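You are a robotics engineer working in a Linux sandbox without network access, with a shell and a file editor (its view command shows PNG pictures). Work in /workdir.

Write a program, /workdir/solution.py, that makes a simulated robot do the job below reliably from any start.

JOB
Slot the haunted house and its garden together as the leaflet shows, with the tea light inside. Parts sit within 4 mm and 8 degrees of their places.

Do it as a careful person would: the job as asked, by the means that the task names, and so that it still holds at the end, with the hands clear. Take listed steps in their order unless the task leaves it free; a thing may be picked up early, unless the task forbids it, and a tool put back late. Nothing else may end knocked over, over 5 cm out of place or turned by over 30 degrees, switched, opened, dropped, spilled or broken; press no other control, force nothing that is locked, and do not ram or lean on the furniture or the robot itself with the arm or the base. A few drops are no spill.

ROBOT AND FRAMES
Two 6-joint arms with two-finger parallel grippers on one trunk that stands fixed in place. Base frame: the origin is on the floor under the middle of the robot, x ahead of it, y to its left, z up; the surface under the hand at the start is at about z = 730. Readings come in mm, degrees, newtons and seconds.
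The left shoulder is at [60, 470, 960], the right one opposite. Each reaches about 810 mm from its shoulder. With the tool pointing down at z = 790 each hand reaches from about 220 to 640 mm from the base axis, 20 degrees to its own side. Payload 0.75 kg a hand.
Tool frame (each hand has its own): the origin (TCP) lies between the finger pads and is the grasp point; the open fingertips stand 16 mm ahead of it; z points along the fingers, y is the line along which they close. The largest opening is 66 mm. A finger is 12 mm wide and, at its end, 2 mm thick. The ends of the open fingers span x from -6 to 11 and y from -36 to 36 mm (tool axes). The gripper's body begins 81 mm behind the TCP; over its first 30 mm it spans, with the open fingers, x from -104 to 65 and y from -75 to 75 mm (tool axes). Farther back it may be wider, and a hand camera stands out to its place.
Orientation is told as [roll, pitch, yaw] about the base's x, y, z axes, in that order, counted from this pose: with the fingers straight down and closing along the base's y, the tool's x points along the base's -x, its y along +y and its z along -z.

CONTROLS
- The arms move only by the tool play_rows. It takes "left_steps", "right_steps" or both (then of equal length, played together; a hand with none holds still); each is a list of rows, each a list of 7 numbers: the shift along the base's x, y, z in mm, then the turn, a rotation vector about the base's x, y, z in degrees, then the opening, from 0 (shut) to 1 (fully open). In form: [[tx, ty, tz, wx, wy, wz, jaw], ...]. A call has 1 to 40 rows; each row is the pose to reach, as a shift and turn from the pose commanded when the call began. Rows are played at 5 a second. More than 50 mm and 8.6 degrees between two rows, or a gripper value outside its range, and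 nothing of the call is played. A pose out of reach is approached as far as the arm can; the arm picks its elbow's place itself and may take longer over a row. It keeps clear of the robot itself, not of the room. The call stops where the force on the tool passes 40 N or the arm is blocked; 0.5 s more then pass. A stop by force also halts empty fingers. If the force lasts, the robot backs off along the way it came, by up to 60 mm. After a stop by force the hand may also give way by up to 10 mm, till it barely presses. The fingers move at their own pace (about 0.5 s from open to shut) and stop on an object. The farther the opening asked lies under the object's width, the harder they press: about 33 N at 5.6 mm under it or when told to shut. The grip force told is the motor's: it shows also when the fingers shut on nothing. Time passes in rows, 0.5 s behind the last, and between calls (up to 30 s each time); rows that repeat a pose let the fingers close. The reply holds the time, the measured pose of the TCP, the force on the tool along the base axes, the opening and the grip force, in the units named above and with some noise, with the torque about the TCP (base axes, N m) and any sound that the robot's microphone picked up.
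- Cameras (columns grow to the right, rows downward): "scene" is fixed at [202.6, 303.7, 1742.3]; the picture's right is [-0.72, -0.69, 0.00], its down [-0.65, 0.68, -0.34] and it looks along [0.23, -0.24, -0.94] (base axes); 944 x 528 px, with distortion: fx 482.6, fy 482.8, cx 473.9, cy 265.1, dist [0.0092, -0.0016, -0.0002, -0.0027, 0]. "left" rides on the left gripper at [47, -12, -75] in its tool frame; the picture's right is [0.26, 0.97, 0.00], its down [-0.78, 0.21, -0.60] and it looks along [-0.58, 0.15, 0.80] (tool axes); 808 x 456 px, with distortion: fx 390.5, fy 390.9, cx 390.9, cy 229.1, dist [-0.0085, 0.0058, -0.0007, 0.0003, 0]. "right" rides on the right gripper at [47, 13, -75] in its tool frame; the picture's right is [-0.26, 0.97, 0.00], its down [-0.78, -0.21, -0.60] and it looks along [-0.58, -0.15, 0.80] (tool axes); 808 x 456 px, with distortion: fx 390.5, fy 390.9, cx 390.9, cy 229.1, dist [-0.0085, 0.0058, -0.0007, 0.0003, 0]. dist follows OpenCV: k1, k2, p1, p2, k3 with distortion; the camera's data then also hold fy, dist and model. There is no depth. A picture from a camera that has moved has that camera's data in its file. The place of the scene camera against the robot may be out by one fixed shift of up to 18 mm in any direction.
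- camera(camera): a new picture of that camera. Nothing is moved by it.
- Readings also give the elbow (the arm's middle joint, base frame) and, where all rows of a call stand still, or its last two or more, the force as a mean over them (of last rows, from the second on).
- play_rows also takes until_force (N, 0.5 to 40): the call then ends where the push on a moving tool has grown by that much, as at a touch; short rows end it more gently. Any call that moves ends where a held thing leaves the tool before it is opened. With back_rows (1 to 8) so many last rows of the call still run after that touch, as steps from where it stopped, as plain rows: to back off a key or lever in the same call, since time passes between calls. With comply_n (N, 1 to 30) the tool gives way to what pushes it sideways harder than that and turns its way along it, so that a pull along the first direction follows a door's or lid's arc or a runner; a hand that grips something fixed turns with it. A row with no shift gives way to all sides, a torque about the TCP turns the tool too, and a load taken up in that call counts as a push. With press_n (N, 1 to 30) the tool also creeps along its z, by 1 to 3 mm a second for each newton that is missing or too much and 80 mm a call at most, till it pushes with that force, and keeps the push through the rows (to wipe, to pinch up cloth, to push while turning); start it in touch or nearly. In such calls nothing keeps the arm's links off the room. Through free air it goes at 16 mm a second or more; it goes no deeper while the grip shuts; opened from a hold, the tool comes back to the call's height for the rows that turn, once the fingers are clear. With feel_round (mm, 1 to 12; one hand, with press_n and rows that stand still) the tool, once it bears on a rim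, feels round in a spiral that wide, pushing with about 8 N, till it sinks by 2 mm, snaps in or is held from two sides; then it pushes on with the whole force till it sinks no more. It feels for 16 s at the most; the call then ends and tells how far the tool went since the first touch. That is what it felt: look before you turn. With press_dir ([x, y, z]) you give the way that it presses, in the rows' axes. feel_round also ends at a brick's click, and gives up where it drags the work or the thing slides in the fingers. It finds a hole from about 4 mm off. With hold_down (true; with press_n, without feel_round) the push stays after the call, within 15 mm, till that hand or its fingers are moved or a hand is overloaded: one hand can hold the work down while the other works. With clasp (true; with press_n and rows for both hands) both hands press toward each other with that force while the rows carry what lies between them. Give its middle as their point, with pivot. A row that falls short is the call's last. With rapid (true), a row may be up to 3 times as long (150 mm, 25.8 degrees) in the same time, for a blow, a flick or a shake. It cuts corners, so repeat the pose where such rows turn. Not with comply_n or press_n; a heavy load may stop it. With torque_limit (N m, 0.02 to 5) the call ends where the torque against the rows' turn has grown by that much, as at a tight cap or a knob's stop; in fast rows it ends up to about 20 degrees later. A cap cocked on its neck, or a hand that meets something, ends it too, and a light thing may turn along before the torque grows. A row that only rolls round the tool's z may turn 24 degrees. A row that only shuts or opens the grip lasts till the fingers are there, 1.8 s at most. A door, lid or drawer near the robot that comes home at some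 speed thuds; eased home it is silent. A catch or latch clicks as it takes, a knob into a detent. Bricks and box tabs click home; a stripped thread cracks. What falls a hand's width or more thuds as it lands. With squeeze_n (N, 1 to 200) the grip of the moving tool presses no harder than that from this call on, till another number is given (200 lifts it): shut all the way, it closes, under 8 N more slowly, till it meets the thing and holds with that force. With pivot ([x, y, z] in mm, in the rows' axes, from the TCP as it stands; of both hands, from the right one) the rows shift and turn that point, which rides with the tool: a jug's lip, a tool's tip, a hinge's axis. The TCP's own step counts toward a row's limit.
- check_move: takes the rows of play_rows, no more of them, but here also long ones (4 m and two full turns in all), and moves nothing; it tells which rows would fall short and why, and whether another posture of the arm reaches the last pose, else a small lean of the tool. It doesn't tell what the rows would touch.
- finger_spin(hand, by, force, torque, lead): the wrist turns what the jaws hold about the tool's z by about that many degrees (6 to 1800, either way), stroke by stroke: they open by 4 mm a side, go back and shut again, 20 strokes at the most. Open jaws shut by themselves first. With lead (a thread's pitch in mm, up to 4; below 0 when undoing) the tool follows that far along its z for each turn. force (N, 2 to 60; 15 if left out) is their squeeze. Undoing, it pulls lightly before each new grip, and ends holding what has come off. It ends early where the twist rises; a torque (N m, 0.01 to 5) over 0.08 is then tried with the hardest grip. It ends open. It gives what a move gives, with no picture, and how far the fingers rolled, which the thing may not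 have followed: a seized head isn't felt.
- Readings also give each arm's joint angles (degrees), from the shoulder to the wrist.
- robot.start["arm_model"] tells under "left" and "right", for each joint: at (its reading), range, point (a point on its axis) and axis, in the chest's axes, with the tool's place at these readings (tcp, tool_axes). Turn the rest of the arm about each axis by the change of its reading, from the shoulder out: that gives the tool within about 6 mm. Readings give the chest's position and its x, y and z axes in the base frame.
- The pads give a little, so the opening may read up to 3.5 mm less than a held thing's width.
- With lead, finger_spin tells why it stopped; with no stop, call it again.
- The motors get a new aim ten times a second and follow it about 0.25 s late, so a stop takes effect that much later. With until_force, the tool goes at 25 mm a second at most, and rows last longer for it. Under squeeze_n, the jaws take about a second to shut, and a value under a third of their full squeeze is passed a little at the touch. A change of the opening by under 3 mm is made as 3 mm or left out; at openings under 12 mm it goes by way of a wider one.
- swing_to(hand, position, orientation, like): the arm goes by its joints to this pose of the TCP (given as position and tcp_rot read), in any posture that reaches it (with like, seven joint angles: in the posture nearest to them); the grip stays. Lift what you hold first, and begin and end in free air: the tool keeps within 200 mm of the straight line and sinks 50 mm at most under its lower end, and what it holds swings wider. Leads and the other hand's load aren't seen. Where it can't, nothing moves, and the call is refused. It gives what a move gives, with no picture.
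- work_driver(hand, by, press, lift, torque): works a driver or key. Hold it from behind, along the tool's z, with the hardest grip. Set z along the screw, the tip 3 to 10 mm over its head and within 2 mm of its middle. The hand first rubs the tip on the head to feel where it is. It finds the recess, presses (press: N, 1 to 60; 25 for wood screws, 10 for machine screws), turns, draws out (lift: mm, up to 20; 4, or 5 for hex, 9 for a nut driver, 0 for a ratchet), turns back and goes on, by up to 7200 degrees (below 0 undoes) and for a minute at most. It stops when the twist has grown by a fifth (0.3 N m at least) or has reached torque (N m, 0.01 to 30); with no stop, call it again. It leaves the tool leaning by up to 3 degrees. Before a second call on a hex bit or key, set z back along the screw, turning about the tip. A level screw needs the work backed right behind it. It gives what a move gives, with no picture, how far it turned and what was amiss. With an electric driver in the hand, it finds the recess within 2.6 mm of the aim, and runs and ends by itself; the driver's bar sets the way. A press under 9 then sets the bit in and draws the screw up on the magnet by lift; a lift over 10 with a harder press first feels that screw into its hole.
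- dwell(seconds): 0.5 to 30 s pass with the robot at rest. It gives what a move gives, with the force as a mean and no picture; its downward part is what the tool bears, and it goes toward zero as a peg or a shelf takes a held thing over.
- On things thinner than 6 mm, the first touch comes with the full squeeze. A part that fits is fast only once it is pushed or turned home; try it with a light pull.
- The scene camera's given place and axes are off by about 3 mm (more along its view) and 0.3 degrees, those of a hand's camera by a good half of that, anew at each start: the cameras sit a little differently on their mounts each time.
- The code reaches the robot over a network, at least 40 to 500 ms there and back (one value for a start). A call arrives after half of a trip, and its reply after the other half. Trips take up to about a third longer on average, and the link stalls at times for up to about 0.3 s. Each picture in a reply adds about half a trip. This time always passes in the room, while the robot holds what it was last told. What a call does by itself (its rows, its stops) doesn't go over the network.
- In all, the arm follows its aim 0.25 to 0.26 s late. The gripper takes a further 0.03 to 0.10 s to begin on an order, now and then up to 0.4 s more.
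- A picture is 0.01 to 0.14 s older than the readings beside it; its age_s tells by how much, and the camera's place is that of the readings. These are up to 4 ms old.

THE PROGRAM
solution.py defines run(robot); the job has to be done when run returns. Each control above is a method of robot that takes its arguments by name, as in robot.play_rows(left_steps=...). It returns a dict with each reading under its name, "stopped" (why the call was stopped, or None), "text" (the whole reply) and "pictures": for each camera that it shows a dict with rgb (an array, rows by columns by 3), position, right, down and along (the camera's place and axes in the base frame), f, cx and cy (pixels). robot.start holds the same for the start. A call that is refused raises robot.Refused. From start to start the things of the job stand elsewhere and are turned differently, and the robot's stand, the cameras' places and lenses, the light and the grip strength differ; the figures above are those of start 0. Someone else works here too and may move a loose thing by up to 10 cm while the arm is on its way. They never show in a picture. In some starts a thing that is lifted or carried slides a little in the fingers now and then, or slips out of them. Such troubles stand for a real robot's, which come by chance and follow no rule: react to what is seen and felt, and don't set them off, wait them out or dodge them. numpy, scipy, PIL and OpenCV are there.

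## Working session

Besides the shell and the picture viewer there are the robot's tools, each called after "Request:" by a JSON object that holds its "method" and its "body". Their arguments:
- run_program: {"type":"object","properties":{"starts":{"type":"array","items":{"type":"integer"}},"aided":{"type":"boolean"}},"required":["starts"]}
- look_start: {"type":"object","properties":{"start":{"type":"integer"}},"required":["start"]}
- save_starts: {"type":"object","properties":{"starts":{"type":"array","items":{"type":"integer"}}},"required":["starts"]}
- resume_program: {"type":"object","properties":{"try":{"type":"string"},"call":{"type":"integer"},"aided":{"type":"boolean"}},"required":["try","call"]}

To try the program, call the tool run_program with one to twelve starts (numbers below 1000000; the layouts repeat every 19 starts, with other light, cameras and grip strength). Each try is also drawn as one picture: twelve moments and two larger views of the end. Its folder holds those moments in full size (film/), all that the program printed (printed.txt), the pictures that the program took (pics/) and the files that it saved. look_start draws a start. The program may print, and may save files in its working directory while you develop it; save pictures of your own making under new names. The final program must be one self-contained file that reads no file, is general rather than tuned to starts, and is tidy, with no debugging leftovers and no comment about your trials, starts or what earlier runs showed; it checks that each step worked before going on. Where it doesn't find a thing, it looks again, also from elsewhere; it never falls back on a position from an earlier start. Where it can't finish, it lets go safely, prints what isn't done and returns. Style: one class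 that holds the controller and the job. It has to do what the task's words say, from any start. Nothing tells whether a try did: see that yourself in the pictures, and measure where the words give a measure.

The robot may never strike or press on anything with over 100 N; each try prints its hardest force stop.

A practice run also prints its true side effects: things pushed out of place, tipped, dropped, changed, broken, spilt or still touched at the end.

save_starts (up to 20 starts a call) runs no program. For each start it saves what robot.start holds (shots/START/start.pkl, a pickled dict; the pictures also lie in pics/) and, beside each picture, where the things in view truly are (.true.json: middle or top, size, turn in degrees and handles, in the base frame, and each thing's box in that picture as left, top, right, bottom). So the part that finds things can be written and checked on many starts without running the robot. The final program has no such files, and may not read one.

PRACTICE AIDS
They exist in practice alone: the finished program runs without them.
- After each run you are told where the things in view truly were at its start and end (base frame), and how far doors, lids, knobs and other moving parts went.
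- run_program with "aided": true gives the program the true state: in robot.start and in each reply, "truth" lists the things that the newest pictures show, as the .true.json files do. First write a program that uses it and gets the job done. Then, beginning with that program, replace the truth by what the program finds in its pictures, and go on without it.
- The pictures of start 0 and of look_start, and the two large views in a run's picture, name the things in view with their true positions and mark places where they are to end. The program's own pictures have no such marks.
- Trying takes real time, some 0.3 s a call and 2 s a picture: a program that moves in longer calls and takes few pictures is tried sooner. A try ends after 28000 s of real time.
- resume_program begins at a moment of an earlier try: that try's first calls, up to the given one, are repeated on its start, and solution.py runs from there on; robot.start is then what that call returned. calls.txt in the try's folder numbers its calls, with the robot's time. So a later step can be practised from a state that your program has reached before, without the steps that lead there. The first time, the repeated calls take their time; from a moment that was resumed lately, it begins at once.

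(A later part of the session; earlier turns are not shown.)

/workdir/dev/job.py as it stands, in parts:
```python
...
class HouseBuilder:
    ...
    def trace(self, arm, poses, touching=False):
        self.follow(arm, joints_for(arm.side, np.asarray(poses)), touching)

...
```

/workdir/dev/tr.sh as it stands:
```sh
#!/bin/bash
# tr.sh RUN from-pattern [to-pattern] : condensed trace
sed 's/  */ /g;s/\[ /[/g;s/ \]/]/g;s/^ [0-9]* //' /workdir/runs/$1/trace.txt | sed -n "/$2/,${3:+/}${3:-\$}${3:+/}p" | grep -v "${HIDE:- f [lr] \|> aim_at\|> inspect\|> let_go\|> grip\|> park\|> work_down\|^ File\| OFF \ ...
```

```bash
cd /workdir && cat > dev/nests.py <<'E'
import sys,re,glob
# list every seat with its attempts
for d in sorted(glob.glob('/workdir/runs/%s_*'%sys.argv[1])):
    L=[re.sub(r' +',' ',l).replace('[ ','[').replace(' ]',']').strip() for l in open(d+'/trace.txt',errors='ignore')]
    task='';out=[];cur=None
    for l in L:
        m=re.search(r'TASK (\d+) (.*) cpu',l)
        if m: task=m.group(1)+' '+m.group(2)
        if '> seat' in l: cur=[task,l.split()[-2] if 0 else re.search(r'seat (\w+)',l).group(1),[]];out.append(cur)
        if cur is not None and '> nest' in l: cur[2].append('N')
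        if cur is not None and '> work_down' in l: cur[2].append('W')
        m=re.search(r' at \[(.*?)\]',l)
        if cur is not None and m: cur[2].append('%.1f'%float(m.group(1).split()[2]))
    print('==',d[-11:])
    for t,a,s in out:
        if s.count('N')>1 or s.count('W')>1: print('  ',t,a[0],' '.join(s))
E
python3 dev/nests.py 024
```

```text
== 024_start57
   6 bat r N 8.3 N 8.1 N 7.8 N 7.8 N 7.9 N 8.0
   6 bat r N 8.5 N 7.7 N 8.4 N 8.2 N 7.8 N 8.0
   6 bat r N 8.8 N 8.1 N 7.8 N 8.3 N 8.0 N 7.8
   6 bat r N 8.4 N 8.1 N 7.9 N 1.9 W -0.8
   10 brown tree l 106.7 W 90.6 75.7 59.7 45.2 30.3 28.5 W 24.2 W 23.2 W 23.1 W 20.9 W 20.0
== 024_start59
   1 window wall l N 8.4 N 1.2 W -0.8
   5 roof l 3.5 W -0.6 1.8 W -1.3 3.0 W -1.0 1.9 W -0.7 3.0 W 0.4 2.1 W -0.1
== 024_start60
   1 window wall l N 8.6 N 7.7 N 8.8 N 8.5 N 8.2 N 8.2
   2 door wall l N 8.3 N 7.4 W 0.0
   4 side wall l 66.3 W 51.8 36.5 21.5 10.4 2.4 W 0.2
   5 roof l 15.4 W 0.8 -0.4 W -0.2
   6 bat r N 8.2 N 7.8 N 2.4 W -0.7
   8 cap r 3.1 W 0.1 1.0 W -0.6
   9 black tree r N 9.5 N 3.5 W 0.4
   16 fence l N 7.0 W 7.0 N 3.6 W -0.1
== 024_start62
   1 window wall l N 7.9 N 2.3 W -0.6
   2 door wall l N 8.6 N 9.0 N 1.3 W -0.6
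   5 roof l 15.4 W 0.1 -1.1 W 0.9 W 0.7 W -0.4
   6 bat r N 3.3 W -0.9 W -0.6
   11 gravestone r N 2.6 W 0.5 W 1.4
   16 fence l N 9.1 N 4.3 W -0.0
   6 bat r W -0.9 W -1.2 W -1.3
== 024_start64
   1 window wall l N 9.0 N 8.6 N 2.3 W -1.0
   5 roof l 15.0 W 2.2 0.2 W -0.3
   6 bat r N 2.9 W -0.9 W -1.4
   13 pumpkin r N 9.4 N 8.9 N 3.2 W -0.3
   14 ghost r N 5.7 W 5.6 N 2.7 W 0.1
== 024_start65
   1 window wall l N 9.1 N 8.5 N 2.0 W -0.3
   2 door wall l N 9.4 N 8.6 N 9.8 N 4.2 W 0.2
   3 side wall l 66.8 W 50.3 36.0 21.0 14.8 W 13.6 W 13.4 W 13.2 W 5.0 59.0 W 45.4 31.9 20.7 18.8
   3 side wall r 71.1 W 54.8 42.3 30.0 18.3 4.3 -1.1 73.1 W 59.6 46.4 34.5 19.9 7.0 4.4 72.0 W 59.6 48.7 37.4 23.5 13.5 0.7 0.3
== 024_start66
   1 window wall l N 8.5 N 8.6 N 2.4 W -0.2
   2 door wall l N 8.9 N 7.4 W -0.2
   3 side wall r 62.7 W 48.3 33.5 26.2 16.3 7.6 1.4 W -0.4
   6 bat r N 3.1 W -1.9 W -0.7
   9 black tree r N 9.2 N 3.9 W 1.1
   11 gravestone r N 8.4 N 3.2 W -0.3
   6 bat r W -1.2 N 3.0 W -1.2 N 8.8 N 2.5 W -4.1 N 3.4 W -4.4 N 3.1 W -2.3
   6 bat r N 8.1 N 3.3 W -1.2 N 8.6 N 8.0 N 2.8 W -1.1
== 024_start67
   1 window wall l N 9.2 N 1.9 W -0.4
   2 door wall l N 9.0 N 8.7 N 1.3 W -0.4
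   4 side wall l 64.7 W 56.2 55.0 67.1 W 54.6 45.7 30.0 21.9 6.4 3.2 W 1.9 W 1.6 W -0.4
   5 roof l 13.5 W -0.1 -0.2 W 0.1
   6 bat r N 3.2 W 0.1 W 0.5
   12 gravestone r N 8.0 N 6.5 W -0.8
   13 pumpkin r N 9.1 N 3.0 W -0.9
== 024_start68
   1 window wall r N 9.5 N 2.6 W 0.4
   6 bat r N 4.2 W -1.6 W -2.4
   9 black tree r N 2.1 W -0.2 N 7.2 W -0.1
   6 bat r W -0.7 W -1.2
== 024_start69
   1 window wall l N 9.6 N 9.2 N 9.9 N 8.9 N 4.8 W 1.0
   2 door wall l N 7.9 N 9.2 N 3.4 W 0.2
   6 bat r N 8.6 N 8.6 N 3.8 W -0.0
== 024_start73
   1 window wall l N 8.6 N 8.5 N 8.2 N 8.4 N 8.4 N 8.1
   1 window wall l N 8.3 N 8.6 N 7.4 W 0.1
   4 side wall l 61.5 W 61.4 61.0 W 39.6 25.7 9.3 -0.1
   5 roof l 10.4 W -0.5 W -0.1
   6 bat r N 8.6 N 4.9 W -0.3
   11 gravestone r N 8.8 N 4.2 W 0.8 W 1.8
   12 gravestone r N 1.2 W 0.4 W 2.4 W 2.3 W 2.2 W 2.2 W 1.8
   16 fence l N 8.4 N 1.3 W -0.5
== 024_start74
   2 door wall l N 9.1 N 3.7 W -0.4
   6 bat r N 1.0 W -2.0 W -0.2
   7 tower r N 9.3 N 5.3 W -0.6
   8 cap r N 11.4 N 4.6 W 0.3
   14 ghost r N 7.9 N 2.7 W -0.6
   15 fence l N 13.7 N 14.7 N 14.3 N 14.1 N 13.5 N 13.8
```

```bash
cd /workdir && HIDE="> aim_at\|> inspect\|> let_go\|> park\|^ File" W=200 dev/tr.sh 024_start60 "TASK 1 " "TASK 2 "; sed -n 1,140p src/c_shapes.py | grep -n "def \|TAB\|CARD" | head -60
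```

```text
c114 TASK 1 window wall cpu 90
c114 > set_part window wall
c114 > keep_track window wall
c116 f l 29 miss [-0.5 1.2 0.8] [-0.18 -0.31 0.46 0.36 -0.38 -0.42] q [-14 30 93 42 54 -98] F [-0.6, 0.7, 1.4] w 65.9
c117 M25 ok [42] 772/0.83 | window wall 292/0.94 [3.5 -0.4 -0.1 0.1 -0.4 -1.] | rack 78/0.91 [-0.3 5.5 -0.4 -0.4 0.5 -1.]
c117 OFF window wall [321.37 -108.45 -0.74 0.21 -0.31 -5.11]
c117 > advance window wall window wall
c117 PLAN window wall left straight 2.0 tcp [7. 0. 99.] dir [-0.42 0. -0.91]
c117 > grip left window wall 
c120 f l 33 miss [0.4 0.7 1.1] [-0.01 -0.13 -0.01 -0.2 -0.07 0.03] q [-4 50 50 25 84 81] F [0.8, 0.3, 2.1] w 19.5
c121 M26 ok [43] 419/0.88 | window wall 157/0.82 [1.3 0.1 -0.2 -0.3 0. -0.1] | rack 54/1.00 [0.3 0.1 -0.6 0.2 -0.1 -0.1]
c122 f l 11 miss [0.8 -0.5 -0.6] [0.17 0.26 -0.48 -0.38 0.13 0.06] q [-3 51 53 25 79 80] F [1.6, -0.1, 1.0] w 19.5
c123 OFF window wall [321.23 -108.35 -2.13 0.02 -0.22 -5.24]
c123 > lift left rack
c124 f l 22 miss [-0.9 0.9 -0.9] [-0.07 -0.33 0.77 -0.06 -0.51 -0.2] q [-3 49 51 25 82 82] F [1.3, 0.1, -2.9] w 1.9
c125 M27 ok [44] 255/0.89 | rack 46/1.00 [0.1 -0.3 -0. 0.1 0. -0.1]
c125 > seat left window wall
c125 OFF window wall [320.88 -108.62 27.31 -0.13 -0.2 -5.15]
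c126 f l 24 miss [-1.7 1.3 0.5] [-0.14 -0.42 0.75 0.44 -0.05 -0.31] q [32 47 56 23 63 118] F [-0.7, -0.1, 1.7] w 1.9
c127 f r 19 miss [0.7 -0.1 0.6] [-0.08 -0.09 0.06 0.04 -0.12 0.16] q [68 46 52 -26 64 66] F [-1.7, -5.9, -0.3] w 65.9
c129 M28 ok [45, 46] 1523/0.94 | window wall 79/0.85 271/0.95 [2.1 -0.1 1.2 -0.1 -0. -0.1] | base 394/0.95 718/0.93 [-0.6 -0.2 0.1 0. -0. 0.]
c129 grip left [-1.32 0.03 -1.91 0.03 -0.04 0.17]
c129 OFF window wall [1.2 1.95 19.86 0.15 -0.1 -0.26]
c129 OFF window wall [1.2 1.95 19.86 0.15 -0.1 -0.26]
c129 > nest left
c130 f l 33 miss [0.3 -2.5 5.6] [0.09 -0.47 0.01 0.41 -0.21 0.05] q [33 48 57 24 61 118] F [-6.1, 2.7, 5.0] w 2.2
c130 at [-3.7 -0.6 8.6 -0.3 0.7 0.1] aim [0. 0. 3. 0. 0. 0.]
c130 OFF window wall [-3.67 -0.61 8.62 -0.28 0.69 0.15]
c132 M29 ok [47, 48] 1389/0.94 | window wall 51/0.81 260/0.97 [2.3 2.2 -0. 1.5 -1.6 -0.7] | base 363/0.97 657/0.93 [0.1 -0.1 -0.2 -0. 0. -0.1]
c132 grip left [-1.1 -0.1 -1.74 -1.59 -1.64 0.21]
c132 OFF window wall [-2.18 0.73 8.94 1.04 -0.79 -0.53]
c132 OFF window wall [-2.18 0.73 8.94 1.04 -0.79 -0.53]
c132 OFF window wall [-2.18 0.73 8.94 1.04 -0.79 -0.53]
c132 > nest left
c133 f l 33 miss [-0.2 -1.9 4.7] [0.22 -0.55 0.2 -0.13 -0.34 0.66] q [33 47 61 24 57 117] F [-6.2, 4.3, 6.2] w 2.2
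c133 at [-2.4 -0.3 7.7 -0.3 0.3 0.5] aim [0. 0. 3. 0. 0. 0.]
c133 OFF window wall [-2.38 -0.29 7.73 -0.33 0.28 0.46]
c135 M30 ok [49, 50] 1374/0.94 | window wall 49/0.86 260/0.97 [1.3 0.8 0.2 0.5 -0.8 0.3] | base 349/0.96 660/0.92 [0.2 -0. 0.3 -0.1 -0. 0.1]
c135 grip left [-1.01 -0.14 -1.91 -1.92 -2.48 -0.23]
c135 OFF window wall [-2.21 -0.13 8.42 0.08 -0.45 0.65]
c135 OFF window wall [-2.21 -0.13 8.42 0.08 -0.45 0.65]
c135 OFF window wall [-2.21 -0.13 8.42 0.08 -0.45 0.65]
c135 > nest left
c136 f l 33 miss [1.6 -1.1 5.8] [-0.03 -0.36 -0.3 0.13 0.06 0.12] q [32 46 61 26 56 115] F [7.0, -3.6, -0.2] w 1.9
c136 at [-2.1 -2.2 8.8 -0.4 0.5 0.2] aim [0. 0. 3. 0. 0. 0.]
c136 OFF window wall [-2.09 -2.16 8.83 -0.36 0.48 0.15]
c138 M31 ok [51, 52] 1432/0.92 | window wall 76/0.87 262/0.94 [3.1 -2.9 0.2 -1.9 -1.9 0.6] | base 341/0.95 698/0.91 [0.1 -0.1 -0.3 0. -0. -0.]
c138 grip left [-0.93 0.04 -1.99 0.01 -4.4 0.12]
c138 OFF window wall [-0.29 -5.96 9.53 -2.34 -1.38 0.8]
c138 OFF window wall [-0.29 -5.96 9.53 -2.34 -1.38 0.8]
c138 OFF window wall [-0.29 -5.96 9.53 -2.34 -1.38 0.8]
c138 > nest left
c139 f l 33 miss [0.5 -2. 5.4] [0.07 -0.46 -0.01 0.35 -0.17 0.14] q [31 47 61 29 57 113] F [-4.9, 2.9, 5.4] w 2.2
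c139 at [-3.1 -0.8 8.5 -0.3 0.6 0.2] aim [0. 0. 3. 0. 0. 0.]
c139 OFF window wall [-3.12 -0.78 8.5 -0.25 0.6 0.23]
c141 M32 ok [53, 54] 1341/0.94 | window wall 57/0.84 259/0.96 [1.9 2. 0.2 1.3 -1.2 -0.6] | base 321/0.95 658/0.93 [0.1 0.2 0. 0.1 0. -0.1]
c141 grip left [-0.82 -0.07 -2.15 -1.44 -5.58 0.08]
c141 OFF window wall [-2.37 0.68 8.91 1.03 -0.51 -0.35]
c141 OFF window wall [-2.37 0.68 8.91 1.03 -0.51 -0.35]
c141 OFF window wall [-2.37 0.68 8.91 1.03 -0.51 -0.35]
c141 > nest left
c142 f l 33 miss [-1. -2.4 5.2] [0.26 -0.66 0.36 0.1 -0.36 0.18] q [32 46 64 30 53 112] F [-6.6, 3.8, 6.3] w 2.2
c142 at [-3. 0.6 8.2 -0.4 0.4 0.1] aim [0. 0. 3. 0. 0. 0.]
c142 OFF window wall [-3.03 0.55 8.19 -0.39 0.38 0.09]
c144 M33 ok [55, 56] 1328/0.93 | window wall 48/0.76 260/0.97 [0.6 0.8 -0.1 0.6 -0.6 0.2] | base 316/0.95 659/0.92 [-0. -0.1 -0.1 -0.1 0.1 -0.]
c144 grip left [-0.58 -0.15 -1.85 -1.86 -6.16 -0.33]
c144 OFF window wall [-3.58 0.56 8.47 0.03 0.03 0.29]
c144 OFF window wall [-3.58 0.56 8.47 0.03 0.03 0.29]
c144 OFF window wall [-3.58 0.56 8.47 0.03 0.03 0.29]
c144 > nest left
c145 f l 33 miss [-0.2 -2.2 5.1] [0.19 -0.53 0.14 0.08 -0.27 0.5] q [31 45 65 31 53 111] F [-6.0, 3.1, 7.1] w 2.2
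c145 at [-2.8 -0.1 8.2 -0.2 0.4 0.4] aim [0. 0. 3. 0. 0. 0.]
c145 OFF window wall [-2.84 -0.11 8.15 -0.24 0.4 0.38]
c147 M34 ok [57, 58] 1329/0.93 | window wall 49/0.79 258/0.97 [0.7 0.7 0.3 0.5 -0.5 -0.3] | base 317/0.95 660/0.92 [0. 0.2 0.1 0. -0. -0.]
c147 grip left [-0.42 -0.2 -2.05 -2.4 -6.63 -0.3]
c147 OFF window wall [-3.15 0.01 8.58 0.19 0.03 0.16]
c147 ! seat the window wall doesn't go home
c147 > recover window wall
c148 f r 2 miss [0.2 -0.8 -0.2] [-0.02 -0.02 0.06 -0.08 0.14 0.06] q [68 47 52 -26 65 66] F [0.0, 0.0, -0.8] w 65.9
c149 f r 4 miss [0.4 -0.7 -1.6] [-0.04 0.17 -0.06 -0.02 0.16 -0.05] q [68 46 51 -26 66 66] F [0.9, 2.0, -2.3] w 65.9
c150 f l 14 miss [0. 0.2 -0.5] [-0.01 -0.02 0.15 0.04 -0.16 -0.05] q [31 43 62 29 57 114] F [0.9, -0.7, -3.1] w 1.9
c151 > find_in_hand left
c152 f r 16 miss [1.6 -0.6 1.3] [-0.15 -0.01 -0.22 0.18 0.14 -0.69] q [61 41 73 -54 40 16] F [2.7, 4.9, -1.0] w 65.9
c153 M35 ok [59] 292/0.90 | window wall 292/0.90 [-1.1 -5.1 0.8 -2.4 -0.2 1.2]
c153 > keep_track base
c154 f r 15 miss [-0.2 -0.4 0.4] [-0.06 -0.07 -0.01 0.22 0.16 -0.01] q [64 25 89 -8 45 46] F [1.2, 3.4, -1.6] w 65.9
c155 M36 ok [60] 1176/0.96 | base 1133/0.96 [0.7 0.1 1.1 0. 0.2 0.2]
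c155 > advance window wall window wall
c155 PLAN window wall left straight 0.5 tcp [8. 1. 97.] dir [-0.53 0.01 -0.85]
c155 > seat left window wall
c155 OFF window wall [-3.15 -5.75 47.37 -2.25 0.09 1.4]
c156 f l 5 miss [0.1 0.6 -2.6] [-0.04 0.16 0.19 0.04 -0.25 -0.37] q [31 45 62 31 57 111] F [-2.7, 1.2, 0.9] w 1.9
c157 f r 9 miss [2.1 -1.6 0.7] [-0.25 -0.25 0.38 0.03 -0.33 -0.23] q [60 46 51 -13 60 55] F [-4.2, -6.1, -0.8] w 65.9
c159 M37 ok [61, 62] 1354/0.95 | window wall 80/0.90 281/0.95 [1.5 1.6 -0.6 0. 0.3 -0.4] | base 332/0.96 615/0.94 [-0.5 -0.2 -1. -0. -0.3 -0.1]
c159 grip left [-1.92 1.19 -2.55 -2.19 -6.55 0.3]
c159 OFF window wall [0.31 0.02 19.72 -0.15 0.01 -0.42]
c159 OFF window wall [0.31 0.02 19.72 -0.15 0.01 -0.42]
c159 > nest left
c160 f l 33 miss [-1.2 1.2 -3.3] [-0.04 0.02 0.6 0.15 -0.35 -0.37] q [31 47 63 32 55 110] F [-5.3, 3.1, 0.7] w 1.9
c160 at [1.5 1.3 -0.3 0.1 -0.1 -0.] aim [0. 0. 3. 0. 0. 0.]
c160 > work_down left
c161 f l 11 miss [1.8 0.6 2.1] [-0.16 -0.05 -0.26 0.07 0.13 0.39] q [31 47 63 32 55 110] F [-4.8, 4.5, 5.4] w 2.2
c161 at [0.1 -1.7 -0.4 0.1 0.2 0.5] aim [0. 0. -2.5 0. 0. 0.]
c161 OFF window wall [0.15 -1.68 -0.37 0.09 0.19 0.45]
c163 M38 ok [63, 64] 1188/0.93 | window wall 59/0.83 226/0.95 [0.9 1.8 -0.1 1.1 -0.6 -0.6] | base 320/0.95 533/0.91 [-0.1 -0.1 0.1 -0. 0. -0.]
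c163 grip left [-1.85 1.09 -2.47 -3.47 -7.17 0.25]
c163 OFF window wall [-0.54 -0.66 0.03 1.09 -0.31 -0.07]
c164 f l 2 miss [-0.6 1.4 -0.4] [-0.1 -0.12 0.27 0.01 0.1 -0.05] q [31 47 63 32 55 110] F [-1.0, 1.0, -1.7] w 2.2
c166 f l 12 miss [1.6 -1. 1.3] [-0.02 0.1 -0.33 0.16 -0.11 0.35] q [29 44 65 32 57 110] F [6.0, -4.0, -0.9] w 19.2
c167 M39 ok [65] 821/0.92 | window wall 248/0.95 [-0.5 -0.6 0.1 -0.8 0.2 0.1] | base 527/0.90 [0.7 0.8 0.6 0.1 0.3 0.1]
c167 OFF window wall [-0.51 -0.45 -0.69 0.41 0.15 -0.1]
c167 OFF window wall [-0.51 -0.45 -0.69 0.41 0.15 -0.1]
c167 TASK 2 door wall cpu 98
10:CARD, TAB, SLAB = 3.0, 9.0, 12.0
13:def sides_of(corners):
17:def normal_of(corners):
21:def rectangle(u, v, half_u, half_v):
25:def arc(u, v, radius_u, radius_v, first, last, count):
30:def oval(u, v, radius_u, radius_v, count=20):
35:def flipped(outline):
39:def mirrored(half):
44:def level(outline, z):
48:def prism(outline, low, high, colour, rim_colour):
55:def spaced(a, b, pitch):
60:def face_points(corners, pitch):
71:def thinned(points, pitch):
75:def hull_planes(corners):
79:def extent(points):
84:def bunched(cloud, padding):
99:def shape(faces, prints=(), blocks=(), sheet=None):
105:    def beside(a, b, corners, colour):
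128:def corners_of(faces):
132:def on_sheet(sheet, u, v):
139:def card(half, colour, prints=(), holes=()):
```

```bash
cd /workdir && sed -n 139,301p src/c_shapes.py
```

```text
def card(half, colour, prints=(), holes=()):
    """A card printed alike on both faces: x across, y through, z up from its seat."""
    outline, upright = mirrored(half), turn(X, 90)
    filled = np.zeros((500, 500), np.uint8)
    for value, polygon in [(1, outline)] + [(0, hole) for hole in holes]:
        cv2.fillPoly(filled, [np.round(np.array(polygon) * 2 + 249.5).astype(int)], value)
    inside, outside = (cv2.distanceTransform(m, cv2.DIST_L2, 5) for m in (filled, 1 - filled))
    faces = [(carry(upright, corners), paint)
             for corners, paint in prism(outline, -CARD / 2, CARD / 2, colour, BOARD)]
    marks = [(carry(turn(Z, back) @ upright, level(polygon, CARD / 2)), paint, ground)
             for polygon, paint, ground in prints for back in (0, 180)]
    return Record(**vars(shape(faces, marks, sheet=(inside - outside) / 2)), colour=colour)


def pair(polygon, colour, ground):
    return [(polygon, colour, ground), (flipped(polygon), colour, ground)]


def tab(half_width, middle=0.0):
    right = [(half_width - 1.5, -TAB), (half_width, 1.5 - TAB), (half_width, 0)]
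    return [(middle + u, v) for u, v in (flipped(right) + right if middle else right)]


def gable_wall(opening, frame_around, windows):
    half = tab(9, 24) + [(54, 0), (54, 46), (45.8, 46), (43.8, 44), (43.8, 30), (40.2, 30),
                         (40.2, 70), (0, 115)]
    prints = [(oval(0, 82, 9.6, 9.6), YELLOW, ANY), (opening, ANY, INK),
              (frame_around, INK, PURPLE)]
    return card(half, PURPLE, prints + windows, [opening])


def slit(depth):
    return [(0, depth), (1.8, depth), (1.8, 2), (3.8, 0)]


def cards():
    picket = [(8.6, 24), (0, 33)]
    gaps = [mark for u in (8.6, 25.8) for v, half in ((2.4, 2.3), (12.35, 3.35))
            for mark in pair(rectangle(u, v, 2.2, half), INK, WHITE)]
    boughs = [(19.5, 0), (10.5, 10.3), (9.7, 38), (26, 44.5), (38, 61), (20, 54), (30.5, 72),
              (31.5, 91), (13, 66), (14.7, 86), (8, 102)]
    grin = [(0, 6.4), (7.2, 7.4), (13.2, 14.3), (7, 11.9), (5, 13.8), (2.7, 11.3)]
    return {
        "door wall": gable_wall(mirrored([(10, 0), (10, 26), (0, 36)]),
                                mirrored([(12.4, 0), (12.4, 27), (0, 39.3)]),
                                pair(rectangle(24, 50, 7, 9), YELLOW, ANY)),
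        "window wall": gable_wall(rectangle(0, 34, 13, 13), rectangle(0, 34, 15.5, 15.5), []),
        "side wall": card([(30.2, 0), (32.2, 2), (32.2, 30), (35.8, 30), (35.8, 2), (37.8, 0),
                           (47, 0), (47, 63)], PURPLE,
                          pair(rectangle(14, 36, 7.2, 10.3), YELLOW, ANY)),
        "bat": card(tab(5.5) + [(8.5, 0), (6, 10), (14, 14), (21, 11), (28.7, 15.8), (24, 30),
                              (7, 22), (5, 33), (0, 28)], VIOLET),
        "black tree": card(tab(14) + boughs + [(u, 102 - v) for u, v in slit(54)[::-1]], BLACK),
        "brown tree": card(slit(48) + boughs, BROWN),
        "gravestone": card(tab(10) + [(16, 0)] + arc(0, 27, 16, 16, 0, 90, 7), GREY,
                           [(rectangle(0, v, half, 0.7), INK, GREY)
                            for v, half in ((11.3, 10), (15.7, 8), (20.1, 10))]),
        "pumpkin": card(tab(7) + arc(0, 15, 23, 18.4, -54, 82, 11) + [(2.5, 41)], ORANGE,
                        pair([(2.7, 19), (12, 19), (7.5, 25.8)], INK, ORANGE)
                        + [(mirrored(grin), INK, ORANGE)]),
        "ghost": card(tab(12.5) + [(19, 0), (15, 25), (22, 34.3), (14, 35.3)]
                      + arc(0, 44, 14, 14, 0, 90, 7), WHITE,
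                      pair(oval(5, 46.2, 2.35, 3.45, 10), INK, WHITE)
                      + [(oval(0, 36.3, 2.9, 4, 10), INK, WHITE)]),
        "fence": card(tab(25) + [(43, 0)] + [(u + step, v) for step in (34.4, 17.2, 0)
                                             for u, v in picket], WHITE, gaps),
    }


def slab(half_u, half_v, colour, rim_colour, prints=()):
    faces = prism(rectangle(0, 0, half_u, half_v), -SLAB, 0, colour, rim_colour)
    return shape(faces, prints, [corners_of(faces)])


def garden():
    """The base: x along it, y from its fences to its house, z up from its top."""
    slots = [(u, v, 9.5) for u in (-39, 9) for v in (4, 72)] + [
        (98, 52, 14.5), (-118, -38, 13), (-62, -38, 7.5), (56, -38, 10.5), (116, -38, 10.5),
        (-95, -82, 25.5), (84, -82, 25.5)]
    prints = [(rectangle(-15, 38, 42, 34), EARTH, GREEN), (oval(-15, 38, 18.8, 18.8), ANY, EARTH),
              (rectangle(-116, 50, 20.25, 20.25), RIM, GREEN),
              (rectangle(-116, 50, 18.5, 18.5), (80, 68, 55), RIM)]
    for u, v, half in slots:
        prints += [(rectangle(u, v, half, 1.8), SLOT, RIM),
                   (rectangle(u, v, half + 1.7, 3.55), RIM, GREEN)]
    prints += [(oval(-19 + 8 * (k % 2), -10 - 16 * k, 15, 6.5), STONE, GREEN) for k in range(6)]
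    return slab(150, 100, GREEN, ANY, [(level(p, 0), a, b) for p, a, b in prints])


def tea_light():
    body = prism(oval(0, 0, 18, 18, 24), 0, 16.5, WHITE, ANY)
    flame = prism(oval(0, 0, 3.5, 3.5, 6), 16.5, 35, ANY, ANY)
    return shape(body + flame, blocks=[corners_of(body), corners_of(flame)])


def roof():
    """x across the ridge, z up from the eaves."""
    section = [(51.9, 0), (54.1, 2.3), (0, 64.3), (0, 59.5)]
    panel = [(carry(turn(X, 90), corners), colour)
             for corners, colour in prism(section, -47.8, 47.8, BOARD, SLATE)]
    del panel[4]
    other = [(carry(turn(Z, 180), corners), colour) for corners, colour in panel]
    chimney = prism(rectangle(0, 0, 10, 10), 53, 84.4, BRICK, BRICK)
    return shape(panel + other + chimney, [(level(rectangle(0, 0, 6, 1.8), 84.4), SLOT, BRICK)],
                 [corners_of(piece) for piece in (panel, other, chimney)])


def tower():
    faces = prism(rectangle(0, 0, 18, 18), 0, 114, WHITE, ASH)
    faces[1] = faces[1][0], ANY
    windows = [(carry(turn(Z, yaw) @ turn(X, 90), level(pane, 18)), YELLOW, ANY)
               for pane in (rectangle(0, 47.2, 4, 6.9), rectangle(0, 87.7, 4.9, 9))
               for yaw in range(0, 360, 90)]
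    socket = level(rectangle(0, 0, 15, 15), 114), ANY, WHITE
    return shape(faces, windows + [socket], [corners_of(faces)])


def cap():
    """z up from its seat on the tower."""
    plate = prism(rectangle(0, 0, 21.6, 21.6), 0, 13, SLATE, SLATE)
    spire = [(np.array([a, b, (0, 0, 64)]), ORANGE)
             for a, b in sides_of(level(rectangle(0, 0, 19.8, 19.8), 13))]
    plug = prism(rectangle(0, 0, 14.5, 14.5), -9, 0, ANY, ANY)
    return shape(plate + spire + plug, blocks=[corners_of(piece) for piece in (plate, spire, plug)])


def leaflet():
    """It leans back along x from its lower edge."""
    page = carry(turn(Y, 30), [(0, 210, 0), (0, -210, 0), (0, -210, 297), (0, 210, 297)])
    return shape([(page, WHITE)], blocks=[np.vstack([page, page * (1, 1, 0)])])


def box(low, high):
    return np.array(list(itertools.product(*zip(low, high))), float)


def bulk(blocks, pitches):
    """The model of a piece of the robot: convex blocks, and padded points all over them."""
    clouds = [thinned(np.vstack([face_points(block[corners], pitch)
                                 for corners in ConvexHull(block).simplices]), pitch)
              for block, pitch in zip(blocks, pitches)]
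    cloud = np.vstack(clouds)
    padding = np.repeat(0.25 * np.array(pitches), [len(points) for points in clouds])
    return Record(blocks=[hull_planes(block) for block in blocks], sheet=None,
                  **extent(cloud), **bunched(cloud, padding))


@functools.cache
def gripper(opening):
    sections = [(16, -4, 9, 2), (0, -8, 12, 8), (-22, -18, 19, 17), (-36, -25, 25, 22),
                (-50, -30, 28, 24), (-78, -25, 22, 26)]
    finger = np.array([(x, opening / 2 + y, z) for z, low, high, thick in sections
                       for x in (low, high) for y in (0, thick)])
    fingers = [piece * (1, sign, 1) for piece in (finger[:8], finger[4:]) for sign in (1, -1)]
    rail, camera = box((-25, -76, -102), (21, 76, -78)), box((35, -24, -96), (65, 24, -70))
    bracket = [box((-126, -23, -150), (-80, 23, -100)), box((-80, -16, -150), (-30, 16, -115))]
    wrist = [box((-32, -26, -150), (32, 26, -100)), box((-32, -36, -232), (32, 36, -150))]
    return bulk([*fingers, rail, camera, *bracket, *wrist], (3, 3, 4, 4, 5, 8, 10, 12, 12, 16))


FOREARM_BULK = bulk([box((-38, -42, -40), (38, 42, FOREARM))], (25,))
```

```bash
cd /workdir && cat > dev/nests2.py <<'E'
import sys,re,glob
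import numpy as np
for d in sorted(glob.glob('/workdir/runs/%s_*'%sys.argv[1])):
    L=[re.sub(r' +',' ',l).replace('[ ','[').replace(' ]',']').strip() for l in open(d+'/trace.txt',errors='ignore')]
    task=''
    for i,l in enumerate(L):
        m=re.search(r'TASK (\d+) (.*) cpu',l)
        if m: task=m.group(2)
        if '> nest' in l and re.search(sys.argv[2],task):
            try:
                pre=re.search(r'OFF .*? \[(.*?)\]',L[i-1]).group(1).split()
                f=re.search(r' F \[(.*?)\]',L[i+1]).group(1)
                at=re.search(r' at \[(.*?)\]',L[i+2]).group(1).split()
            except Exception: continue
            post=None
            for k in range(i+3,i+9):
                if '> work_down' in L[k]: break
                if ' grip ' in L[k]: post=re.search(r'OFF .*? \[(.*?)\]',L[k+1]).group(1).split();break
            print(d[-2:],task[:6],l.split()[-1][0],'pre',' '.join('%5.1f'%float(x) for x in pre[:3]),'at',' '.join('%5.1f'%float(x) for x in at[:3]),'' if post is None else 'seen '+' '.join('%5.1f'%float(x) for x in post),'' if post is None else 'F '+f)
E
python3 dev/nests2.py 024 wall
```

```text
57 window l pre   1.7   2.1  22.7 at  -0.8   0.4   3.1  
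57 door w l pre  -0.8  -1.1  21.5 at  -0.2  -0.0   1.8  
59 window l pre  -2.4  -1.2  24.4 at  -3.4   0.1   8.4 seen  -3.2   0.1   8.9   0.5  -0.5  -0.3 F -7.1, 6.0, 2.9
59 window l pre  -3.2   0.1   8.9 at   0.4   0.2   1.2  
59 door w l pre  -1.2  -0.7  23.5 at   0.4   0.2   3.0  
60 window l pre   1.2   1.9  19.9 at  -3.7  -0.6   8.6 seen  -2.2   0.7   8.9   1.0  -0.8  -0.5 F -6.1, 2.7, 5.0
60 window l pre  -2.2   0.7   8.9 at  -2.4  -0.3   7.7 seen  -2.2  -0.1   8.4   0.1  -0.5   0.7 F -6.2, 4.3, 6.2
60 window l pre  -2.2  -0.1   8.4 at  -2.1  -2.2   8.8 seen  -0.3  -6.0   9.5  -2.3  -1.4   0.8 F 7.0, -3.6, -0.2
60 window l pre  -0.3  -6.0   9.5 at  -3.1  -0.8   8.5 seen  -2.4   0.7   8.9   1.0  -0.5  -0.3 F -4.9, 2.9, 5.4
60 window l pre  -2.4   0.7   8.9 at  -3.0   0.6   8.2 seen  -3.6   0.6   8.5   0.0   0.0   0.3 F -6.6, 3.8, 6.3
60 window l pre  -3.6   0.6   8.5 at  -2.8  -0.1   8.2 seen  -3.1   0.0   8.6   0.2   0.0   0.2 F -6.0, 3.1, 7.1
60 window l pre   0.3   0.0  19.7 at   1.5   1.3  -0.3  
60 door w l pre  -0.1   1.0  23.8 at  -1.2  -0.1   8.3 seen   0.5   0.2   8.3   0.4  -1.4   0.4 F -4.5, 3.6, 4.6
60 door w l pre   0.5   0.2   8.3 at  -1.3  -1.2   7.4  
62 window l pre  -1.4  -1.8  23.1 at  -1.3   1.0   7.9 seen  -1.2   0.5   8.7   1.1   0.0   0.4 F -6.2, 5.3, 4.7
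62 window l pre  -1.2   0.5   8.7 at   0.7   2.2   2.3  
62 door w l pre  -1.2  -0.5  24.7 at  -2.1  -3.1   8.6 seen  -1.9  -4.4   8.9  -0.7   0.4   0.4 F 4.4, -5.0, 0.4
62 door w l pre  -1.9  -4.4   8.9 at  -2.6  -2.6   9.0 seen  -2.8  -4.2   9.1  -0.2   0.7   0.1 F 4.5, -4.7, 1.6
62 door w l pre  -2.8  -4.2   9.1 at   0.9   1.5   1.3  
64 window l pre  -0.1   2.1  21.4 at  -2.2  -0.7   9.0 seen   0.6   0.8   9.3   1.4  -1.3  -0.4 F -4.3, 6.1, 4.9
64 window l pre   0.6   0.8   9.3 at  -2.3  -1.4   8.6 seen  -0.6  -2.9   8.8  -0.9  -0.5   0.2 F 4.2, -4.7, 2.8
64 window l pre  -0.6  -2.9   8.8 at  -0.1   1.4   2.3  
64 door w l pre  -1.1   1.3  18.2 at   0.6   2.1   2.1  
64 door w r pre  -4.3   0.6  21.7 at   1.7   1.0   4.4  
65 window l pre   0.2  -3.2  22.1 at  -1.7   1.4   9.1 seen  -0.2  -1.2   9.7  -1.3  -2.1   0.5 F -3.8, 8.5, 5.3
65 window l pre  -0.2  -1.2   9.7 at  -1.9  -0.0   8.5 seen  -3.9   1.1   8.9   0.7   0.5  -1.2 F -3.5, 7.4, 4.6
65 window l pre  -3.9   1.1   8.9 at   0.8  -1.0   2.0  
65 door w l pre  -4.8   2.2  23.7 at   1.2  -1.8   9.4 seen  -0.3   0.6   9.2   1.1   0.8   0.6 F -4.2, 5.7, 5.8
65 door w l pre  -0.3   0.6   9.2 at   2.7   0.0   8.6 seen   3.1  -0.2   8.7  -0.1  -0.3  -1.2 F -3.5, 6.2, 4.9
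65 door w l pre   3.1  -0.2   8.7 at   1.5  -2.3   9.8 seen   0.5  -2.6   9.2  -0.8   0.7   0.2 F 2.6, -4.7, 3.4
65 door w l pre   0.5  -2.6   9.2 at   0.2  -0.5   4.2  
66 window l pre  -0.0   1.7  23.2 at   0.1   0.2   8.5 seen  -1.4  -1.8   8.7  -0.9   0.3  -0.6 F -4.0, 7.5, 3.8
66 window l pre  -1.4  -1.8   8.7 at  -1.0   0.3   8.6 seen  -2.3  -1.0   8.6  -0.2   0.3  -0.7 F -4.2, 8.3, 5.0
66 window l pre  -2.3  -1.0   8.6 at   0.5  -0.4   2.4  
66 door w l pre  -2.8  -2.1  22.2 at  -1.6   0.8   8.9 seen  -2.0  -1.8   8.8  -0.9  -0.3   0.1 F -4.2, 7.1, 5.1
66 door w l pre  -2.0  -1.8   8.8 at   0.4   0.8   7.4  
67 window l pre  -1.0  -0.2  22.9 at  -1.2  -1.1   9.2 seen  -0.4   0.9   8.8  -1.6  -0.1   0.5 F -9.7, 4.3, 4.0
67 window l pre  -0.4   0.9   8.8 at  -0.3   0.5   1.9  
67 door w l pre   2.1   0.8  21.3 at  -0.6  -0.7   9.0 seen   1.1   1.3   9.1   0.8  -0.5  -0.5 F -6.0, 5.1, 5.6
67 door w l pre   1.1   1.3   9.1 at  -2.8  -0.2   8.7 seen  -0.0   0.2   8.4  -0.1  -1.1   1.4 F -6.4, 3.9, 6.3
67 door w l pre  -0.0   0.2   8.4 at  -0.0   1.8   1.3  
68 window r pre   0.5   1.4  21.0 at  -0.4   2.9   9.5 seen   1.4   1.9   8.8  -1.2   0.0  -0.2 F -5.5, -2.8, 5.9
68 window r pre   1.4   1.9   8.8 at  -1.0  -1.8   2.6  
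68 door w l pre  -0.7   0.7  22.1 at   0.0   0.8   3.2  
69 window l pre   0.9   0.5  23.8 at   1.7   2.0   9.6 seen  -0.5   1.9   9.2   0.0   0.6   0.1 F -5.8, 5.2, 3.5
69 window l pre  -0.5   1.9   9.2 at   2.3   1.7   9.2 seen   1.1   2.3   9.0   0.1   0.1   0.7 F -6.1, 6.4, 2.8
69 window l pre   1.1   2.3   9.0 at   2.2   2.1   9.9 seen  -0.8   3.7   9.7   1.0   1.5   0.6 F -5.8, 4.8, 3.1
69 window l pre  -0.8   3.7   9.7 at  -0.0   3.7   8.9 seen  -0.6   6.2   8.9   1.9  -0.1  -0.0 F 8.2, -4.7, 2.4
69 window l pre  -0.6   6.2   8.9 at   2.4   0.7   4.8  
69 door w l pre  -0.2  -0.9  21.7 at  -0.3  -1.6   6.8  
69 door w l pre  -2.9   0.4  23.6 at   2.6   1.1   7.9 seen   0.1  -0.1   8.2  -1.1   1.2   0.8 F -3.5, 4.5, 3.9
69 door w l pre   0.1  -0.1   8.2 at   0.8   1.2   9.2 seen  -0.6   3.5   9.0   1.3   0.5   0.2 F 4.8, -4.9, 2.0
69 door w l pre  -0.6   3.5   9.0 at   0.6  -0.1   3.4  
73 window l pre  -2.9   0.1  23.1 at  -2.1  -3.6   8.6 seen  -4.0  -3.9   9.1  -0.2   0.5   0.7 F -6.6, 4.5, 2.7
73 window l pre  -4.0  -3.9   9.1 at  -1.7  -3.9   8.5 seen  -2.7  -4.2   9.0  -0.5   0.3   0.3 F -6.2, 5.0, 2.8
73 window l pre  -2.7  -4.2   9.0 at  -3.5  -2.9   8.2 seen  -3.2  -3.4   9.0  -0.6  -0.2  -0.0 F -6.5, 4.3, 1.9
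73 window l pre  -3.2  -3.4   9.0 at  -2.0  -3.9   8.4 seen  -3.0  -4.1   9.1  -0.8   0.5   0.7 F -6.7, 4.4, 1.3
73 window l pre  -3.0  -4.1   9.1 at  -1.7  -3.8   8.4 seen  -0.9  -3.9   9.3  -0.3  -0.7   0.3 F -6.4, 3.8, 3.6
73 window l pre  -0.9  -3.9   9.3 at  -1.2  -3.1   8.1 seen  -2.0  -1.1   8.5   0.9   0.1  -0.0 F -7.7, 5.5, 3.5
73 window l pre   1.4  -1.1  19.9 at  -1.3  -3.5   8.3 seen  -2.1  -1.4   8.8   1.1   0.3   0.7 F -8.5, 5.9, 4.1
73 window l pre  -2.1  -1.4   8.8 at  -2.3  -2.3   8.6 seen  -3.2  -4.3   9.1  -1.6   0.3   0.2 F -5.6, 2.9, 2.3
73 window l pre  -3.2  -4.3   9.1 at  -1.3  -1.5   7.4  
73 door w l pre  -1.5  -0.4  21.3 at   2.1   1.0   3.3  
73 door w l pre  -1.7   1.2  22.0 at  -0.1  -0.0   3.2  
74 window l pre  -0.5  -0.1  23.4 at  -0.1   1.0   2.6  
74 door w l pre  -0.5  -0.8  22.8 at  -1.3  -1.8   9.1 seen   0.3  -2.4   9.0  -0.0  -0.2   0.3 F 6.0, -4.8, -0.8
74 door w l pre   0.3  -2.4   9.0 at  -0.4   0.3   3.7  
```

```bash
cd /workdir && python3 dev/nests2.py 024 "bat|tree|grave|pump|ghost|fence|tower|cap|tea" | grep seen
```

```text
57 bat r pre   1.6   0.2  19.5 at   0.3  -1.3   8.3 seen   0.3  -1.2   8.1  -0.8  -0.0   0.1 F -1.9, -8.1, 2.0
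57 bat r pre   0.3  -1.2   8.1 at  -0.4  -1.0   8.1 seen  -0.3  -2.1   8.0  -0.6   0.3  -0.4 F -2.3, -7.3, 2.1
57 bat r pre  -0.3  -2.1   8.0 at  -0.5  -0.8   7.8 seen  -0.7  -3.1   8.1  -0.7  -0.1  -0.1 F -2.8, -7.3, 2.0
57 bat r pre  -0.7  -3.1   8.1 at   0.0  -1.3   7.8 seen  -0.5  -2.6   8.0  -0.9   0.0   0.1 F -3.0, -5.8, 2.8
57 bat r pre  -0.5  -2.6   8.0 at  -0.2  -0.2   7.9 seen  -0.6  -2.7   7.8  -0.9   0.2  -0.0 F -2.9, -8.5, 1.8
57 bat r pre  -0.6  -2.7   7.8 at   0.2  -1.2   8.0 seen   0.5  -1.4   8.2  -0.5  -0.3   0.0 F -2.5, -8.0, 1.4
57 bat r pre   2.0   3.5  22.3 at  -0.5  -1.2   8.5 seen  -0.3  -0.7   7.9  -1.1   0.4  -0.0 F -2.1, -6.5, 2.3
57 bat r pre  -0.3  -0.7   7.9 at   0.2  -1.1   7.7 seen  -0.0  -2.8   8.1  -0.9  -0.4   0.0 F -1.8, -8.0, 2.5
57 bat r pre  -0.0  -2.8   8.1 at  -0.6  -1.7   8.4 seen  -0.8  -2.2   8.0  -0.6   0.4   0.0 F -2.7, -7.8, 2.5
57 bat r pre  -0.8  -2.2   8.0 at  -0.1  -0.9   8.2 seen  -0.3  -3.9   8.0  -0.5   0.2   0.0 F -2.6, -6.9, 1.7
57 bat r pre  -0.3  -3.9   8.0 at  -0.1  -1.0   7.8 seen  -0.1  -3.7   8.2  -0.7  -0.5   0.3 F -2.7, -7.9, 2.4
57 bat r pre  -0.1  -3.7   8.2 at  -0.4  -1.0   8.0 seen  -0.6  -2.0   8.1  -0.7   0.3  -0.2 F -1.1, -7.6, 2.5
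57 bat r pre   1.0   0.2  26.2 at   1.3  -1.5   8.8 seen   1.4  -0.7   8.1  -1.1  -0.0  -0.0 F -1.4, -8.2, 1.3
57 bat r pre   1.4  -0.7   8.1 at  -0.3  -1.5   8.1 seen  -0.5  -4.1   7.9  -0.8   0.2  -0.2 F -1.9, -8.1, 1.8
57 bat r pre  -0.5  -4.1   7.9 at   0.5  -1.7   7.8 seen   0.4  -1.9   7.9  -0.8  -0.0   0.4 F -2.4, -7.7, 1.7
57 bat r pre   0.4  -1.9   7.9 at   0.7  -1.3   8.3 seen   0.5  -3.0   8.0  -0.4   0.1  -0.1 F -2.5, -7.8, 3.3
57 bat r pre   0.5  -3.0   8.0 at   0.2  -0.1   8.0 seen  -0.5  -4.0   7.9  -0.6  -0.0   0.4 F -3.0, -7.5, 1.7
57 bat r pre  -0.5  -4.0   7.9 at   0.7  -1.5   7.8 seen   1.0  -2.0   8.1  -0.8  -0.5   0.3 F -2.0, -8.1, 1.9
57 bat r pre   1.3   1.4  21.4 at   0.6  -0.6   8.4 seen   0.4   1.5   8.1  -0.9   0.5  -0.1 F -2.7, -8.5, 1.0
57 bat r pre   0.4   1.5   8.1 at  -0.3  -0.6   8.1 seen  -0.2  -2.9   8.1  -0.6  -0.1   0.1 F -2.4, -6.2, 2.9
57 bat r pre  -0.2  -2.9   8.1 at   0.5  -0.8   7.9 seen   0.5  -4.5   8.3  -0.5  -0.6   0.2 F -3.3, -7.7, 1.7
59 tea li r pre  -0.8   3.0  11.8 at  -2.4  -1.6   2.8 seen  -0.7  -0.1   1.8   0.0  -4.2  -0.3 F -6.7, -5.8, 4.9
60 bat r pre   1.1   0.2  21.2 at   1.7   0.6   8.2 seen   1.2   3.5   8.5   0.2  -0.9  -0.0 F -6.0, -4.2, 2.7
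60 bat r pre   1.2   3.5   8.5 at   1.0  -0.4   7.8 seen   0.4   2.1   8.5  -0.2  -0.6  -0.1 F -6.4, -5.1, 2.6
60 black  r pre   0.2   1.3  22.2 at  -3.1   0.8   9.5 seen  -0.8  -0.6   9.0  -1.0  -0.3  -0.1 F -6.2, -3.1, 4.0
62 fence l pre  -1.8  -0.0  21.9 at   3.9  -4.0   9.1 seen   3.0  -4.2   9.5  -0.2   0.4  -0.6 F -3.5, 7.0, 4.2
64 pumpki r pre  -2.4  -1.4  22.7 at  -3.5  -5.8   9.4 seen  -5.0  -6.6   8.8   2.1   0.1  -1.0 F -6.1, -7.5, 7.0
64 pumpki r pre  -5.0  -6.6   8.8 at   0.4  -2.0   8.9 seen  -1.4  -2.4   8.6   2.2  -0.6  -0.4 F -5.9, -6.5, 7.9
66 black  r pre  -1.5   1.9  24.0 at   0.0  -1.6   9.2 seen  -0.2  -2.8  10.1  -0.6   0.0   0.5 F -3.8, -7.3, 10.1
66 graves r pre  -1.4   1.7  19.9 at  -1.7  -0.9   8.4 seen  -3.2  -0.5   8.8  -0.3   0.9  -0.1 F -4.8, -7.9, 6.6
66 bat r pre   0.5  -5.3   0.1 at  -1.0  -0.2   8.8 seen  -0.7  -0.4   9.9   0.5   1.8  -0.6 F -5.1, -6.6, 3.4
66 bat r pre  -0.7  -2.0  21.2 at  -0.8  -1.3   8.1 seen  -1.7  -1.5   8.3  -0.6   0.4  -0.1 F -4.2, -5.2, 2.6
66 bat r pre  -1.9   2.3   0.5 at  -0.9  -1.3   8.6 seen   1.5   5.9   8.5  -1.4   0.7  -1.2 F -4.2, -5.6, 3.3
66 bat r pre   1.5   5.9   8.5 at  -1.4  -1.0   8.0 seen  -4.4  -0.2   8.3  -1.1   0.5   0.3 F -4.6, -6.6, 3.0
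67 graves r pre   1.9   0.1  19.5 at  -0.8   0.7   8.0 seen  -1.7   0.6   7.8   0.1   0.3   0.0 F 3.2, 2.3, 2.0
67 pumpki r pre   0.6   0.7  21.0 at   3.5   3.0   9.1 seen   2.9   1.9   8.9   0.1  -0.8   0.1 F -5.9, -6.1, 8.6
67 pumpki l pre  -1.3  -0.5  22.4 at  -1.4  -0.4   7.8 seen   0.6   0.3   4.2  -2.2   0.3  -0.1 F -3.9, 3.1, 0.6
69 bat r pre   2.1   1.5  21.9 at  -1.1  -0.4   8.6 seen  -0.6  -1.5   8.0   0.2   0.3   0.2 F -4.7, -2.6, 2.0
69 bat r pre  -0.6  -1.5   8.0 at  -1.4   1.4   8.6 seen   0.0  -1.1   8.0   0.3   1.1   0.3 F -4.5, -4.6, 2.5
73 bat r pre   0.2   2.1  24.0 at  -1.5   0.3   8.6 seen  -0.2  -1.9   8.4   0.1   0.3  -0.1 F -6.6, -5.8, 1.6
73 graves r pre  -0.1  -0.1  23.4 at   0.9  -1.2   8.8 seen  -0.8  -0.3   7.1  -0.3   0.1  -0.5 F -5.4, -6.5, 8.6
73 fence l pre  -0.2   2.9  18.6 at  -2.4   0.6   8.4 seen  -3.1   0.6   9.1   0.5  -0.1  -0.5 F -4.8, 6.8, 7.5
74 tea li r pre   2.6  -1.2  15.6 at  -0.7  -0.1   2.7 seen  -1.1   0.2   0.3   0.1   0.7  -0.5 F -11.1, -7.5, 10.7
74 tower r pre   0.6   4.1  20.0 at  -1.9   0.9   9.3 seen  -1.2   1.5  10.3   0.1  -0.7   0.5 F -4.4, -6.7, 5.4
74 cap r pre   3.0   2.6  15.0 at  -2.0  -0.2  11.4 seen  -3.5   4.0  11.5  -2.3   0.6   0.6 F 0.3, 0.3, 0.5
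74 ghost r pre  -4.0   1.4  22.0 at  -2.3  -0.8   7.9 seen  -2.3  -0.3   8.7  -0.5   0.4  -0.2 F -4.1, -5.0, 6.6
74 fence l pre   4.2  -2.7  28.7 at   3.7   1.8  13.7 seen   2.9   0.2  15.1   1.3   1.8   1.3 F -2.6, 4.0, 7.8
74 fence l pre   2.9   0.2  15.1 at   5.9  -0.8  14.7 seen   4.6  -1.0  14.2   0.8   2.6   0.6 F -3.0, 4.2, 10.5
74 fence l pre   4.6  -1.0  14.2 at   4.3   2.3  14.3 seen   3.3   1.8  14.6   1.1   2.3   0.1 F -2.8, 4.3, 10.7
74 fence l pre   3.3   1.8  14.6 at   5.0   3.5  14.1 seen   3.7   3.0  13.9   1.7   3.3   0.3 F -2.6, 4.9, 11.2
74 fence l pre   3.7   3.0  13.9 at   4.5   3.7  13.5 seen   3.4   3.3  13.7   0.7   3.0   0.1 F -3.3, 5.0, 9.5
74 fence l pre   3.4   3.3  13.7 at   4.5  -4.1  13.8 seen   4.5  -3.5  12.0  -0.6  -0.4  -0.3 F -5.5, 6.7, 11.1
```

```bash
cd /workdir && grep -rl "feel_round\|press_n" --include=*.py --include=*.txt --include=*.md . 2>/dev/null | head -20; ls; ls dev; cat dev/drive.py
```

```text
dev
pics
runs
shots
solution.py
src
src_023
start0
tab.py
__pycache__
an1.py
an2.py
build.py
cal0.py
cal1.py
cardfit.py
carve.py
conf.json
ctl.py
dbg.py
drive.py
ed.py
eng0.py
exp1.py
fric.py
gfit.py
gov.py
hook.py
job.py
kin.py
meas.py
mont.py
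nests.py
nests2.py
off.py
ov.py
pfit.py
planoff.py
plot.py
sf2.py
sf3.py
sf4.py
sf5.py
sf6.py
short.sh
showlog.py
solidfit.py
sum.sh
t1.py
tight.py
tr.sh
util.py
import hook,job as J,time,json,traceback
def run(robot):
    C=json.load(open('/workdir/dev/conf.json'));hook.KEEP=C.get('keep',False);hook.MAXFAIL=C.get('maxfail',4);hook.DROP=C.get('drop',0)
    try:
        if C.get('resume'):
            b=hook.restore(robot,'/workdir/runs/'+C['resume'])
            for a in b.arms: a.angles=[0]*7
            if 'left_position' in robot.start: b.note(robot.start)
            b.get_ready=lambda:True
        else: b=J.HouseBuilder(hook.Tap(robot))
        b.run()
    except hook.Enough as e: print('FAIL',e)
    hook.snapshot(b,'end')
    print(len(b.set_parts),'set',hook.STATE['clock'],'cpu',round(time.process_time()))
```

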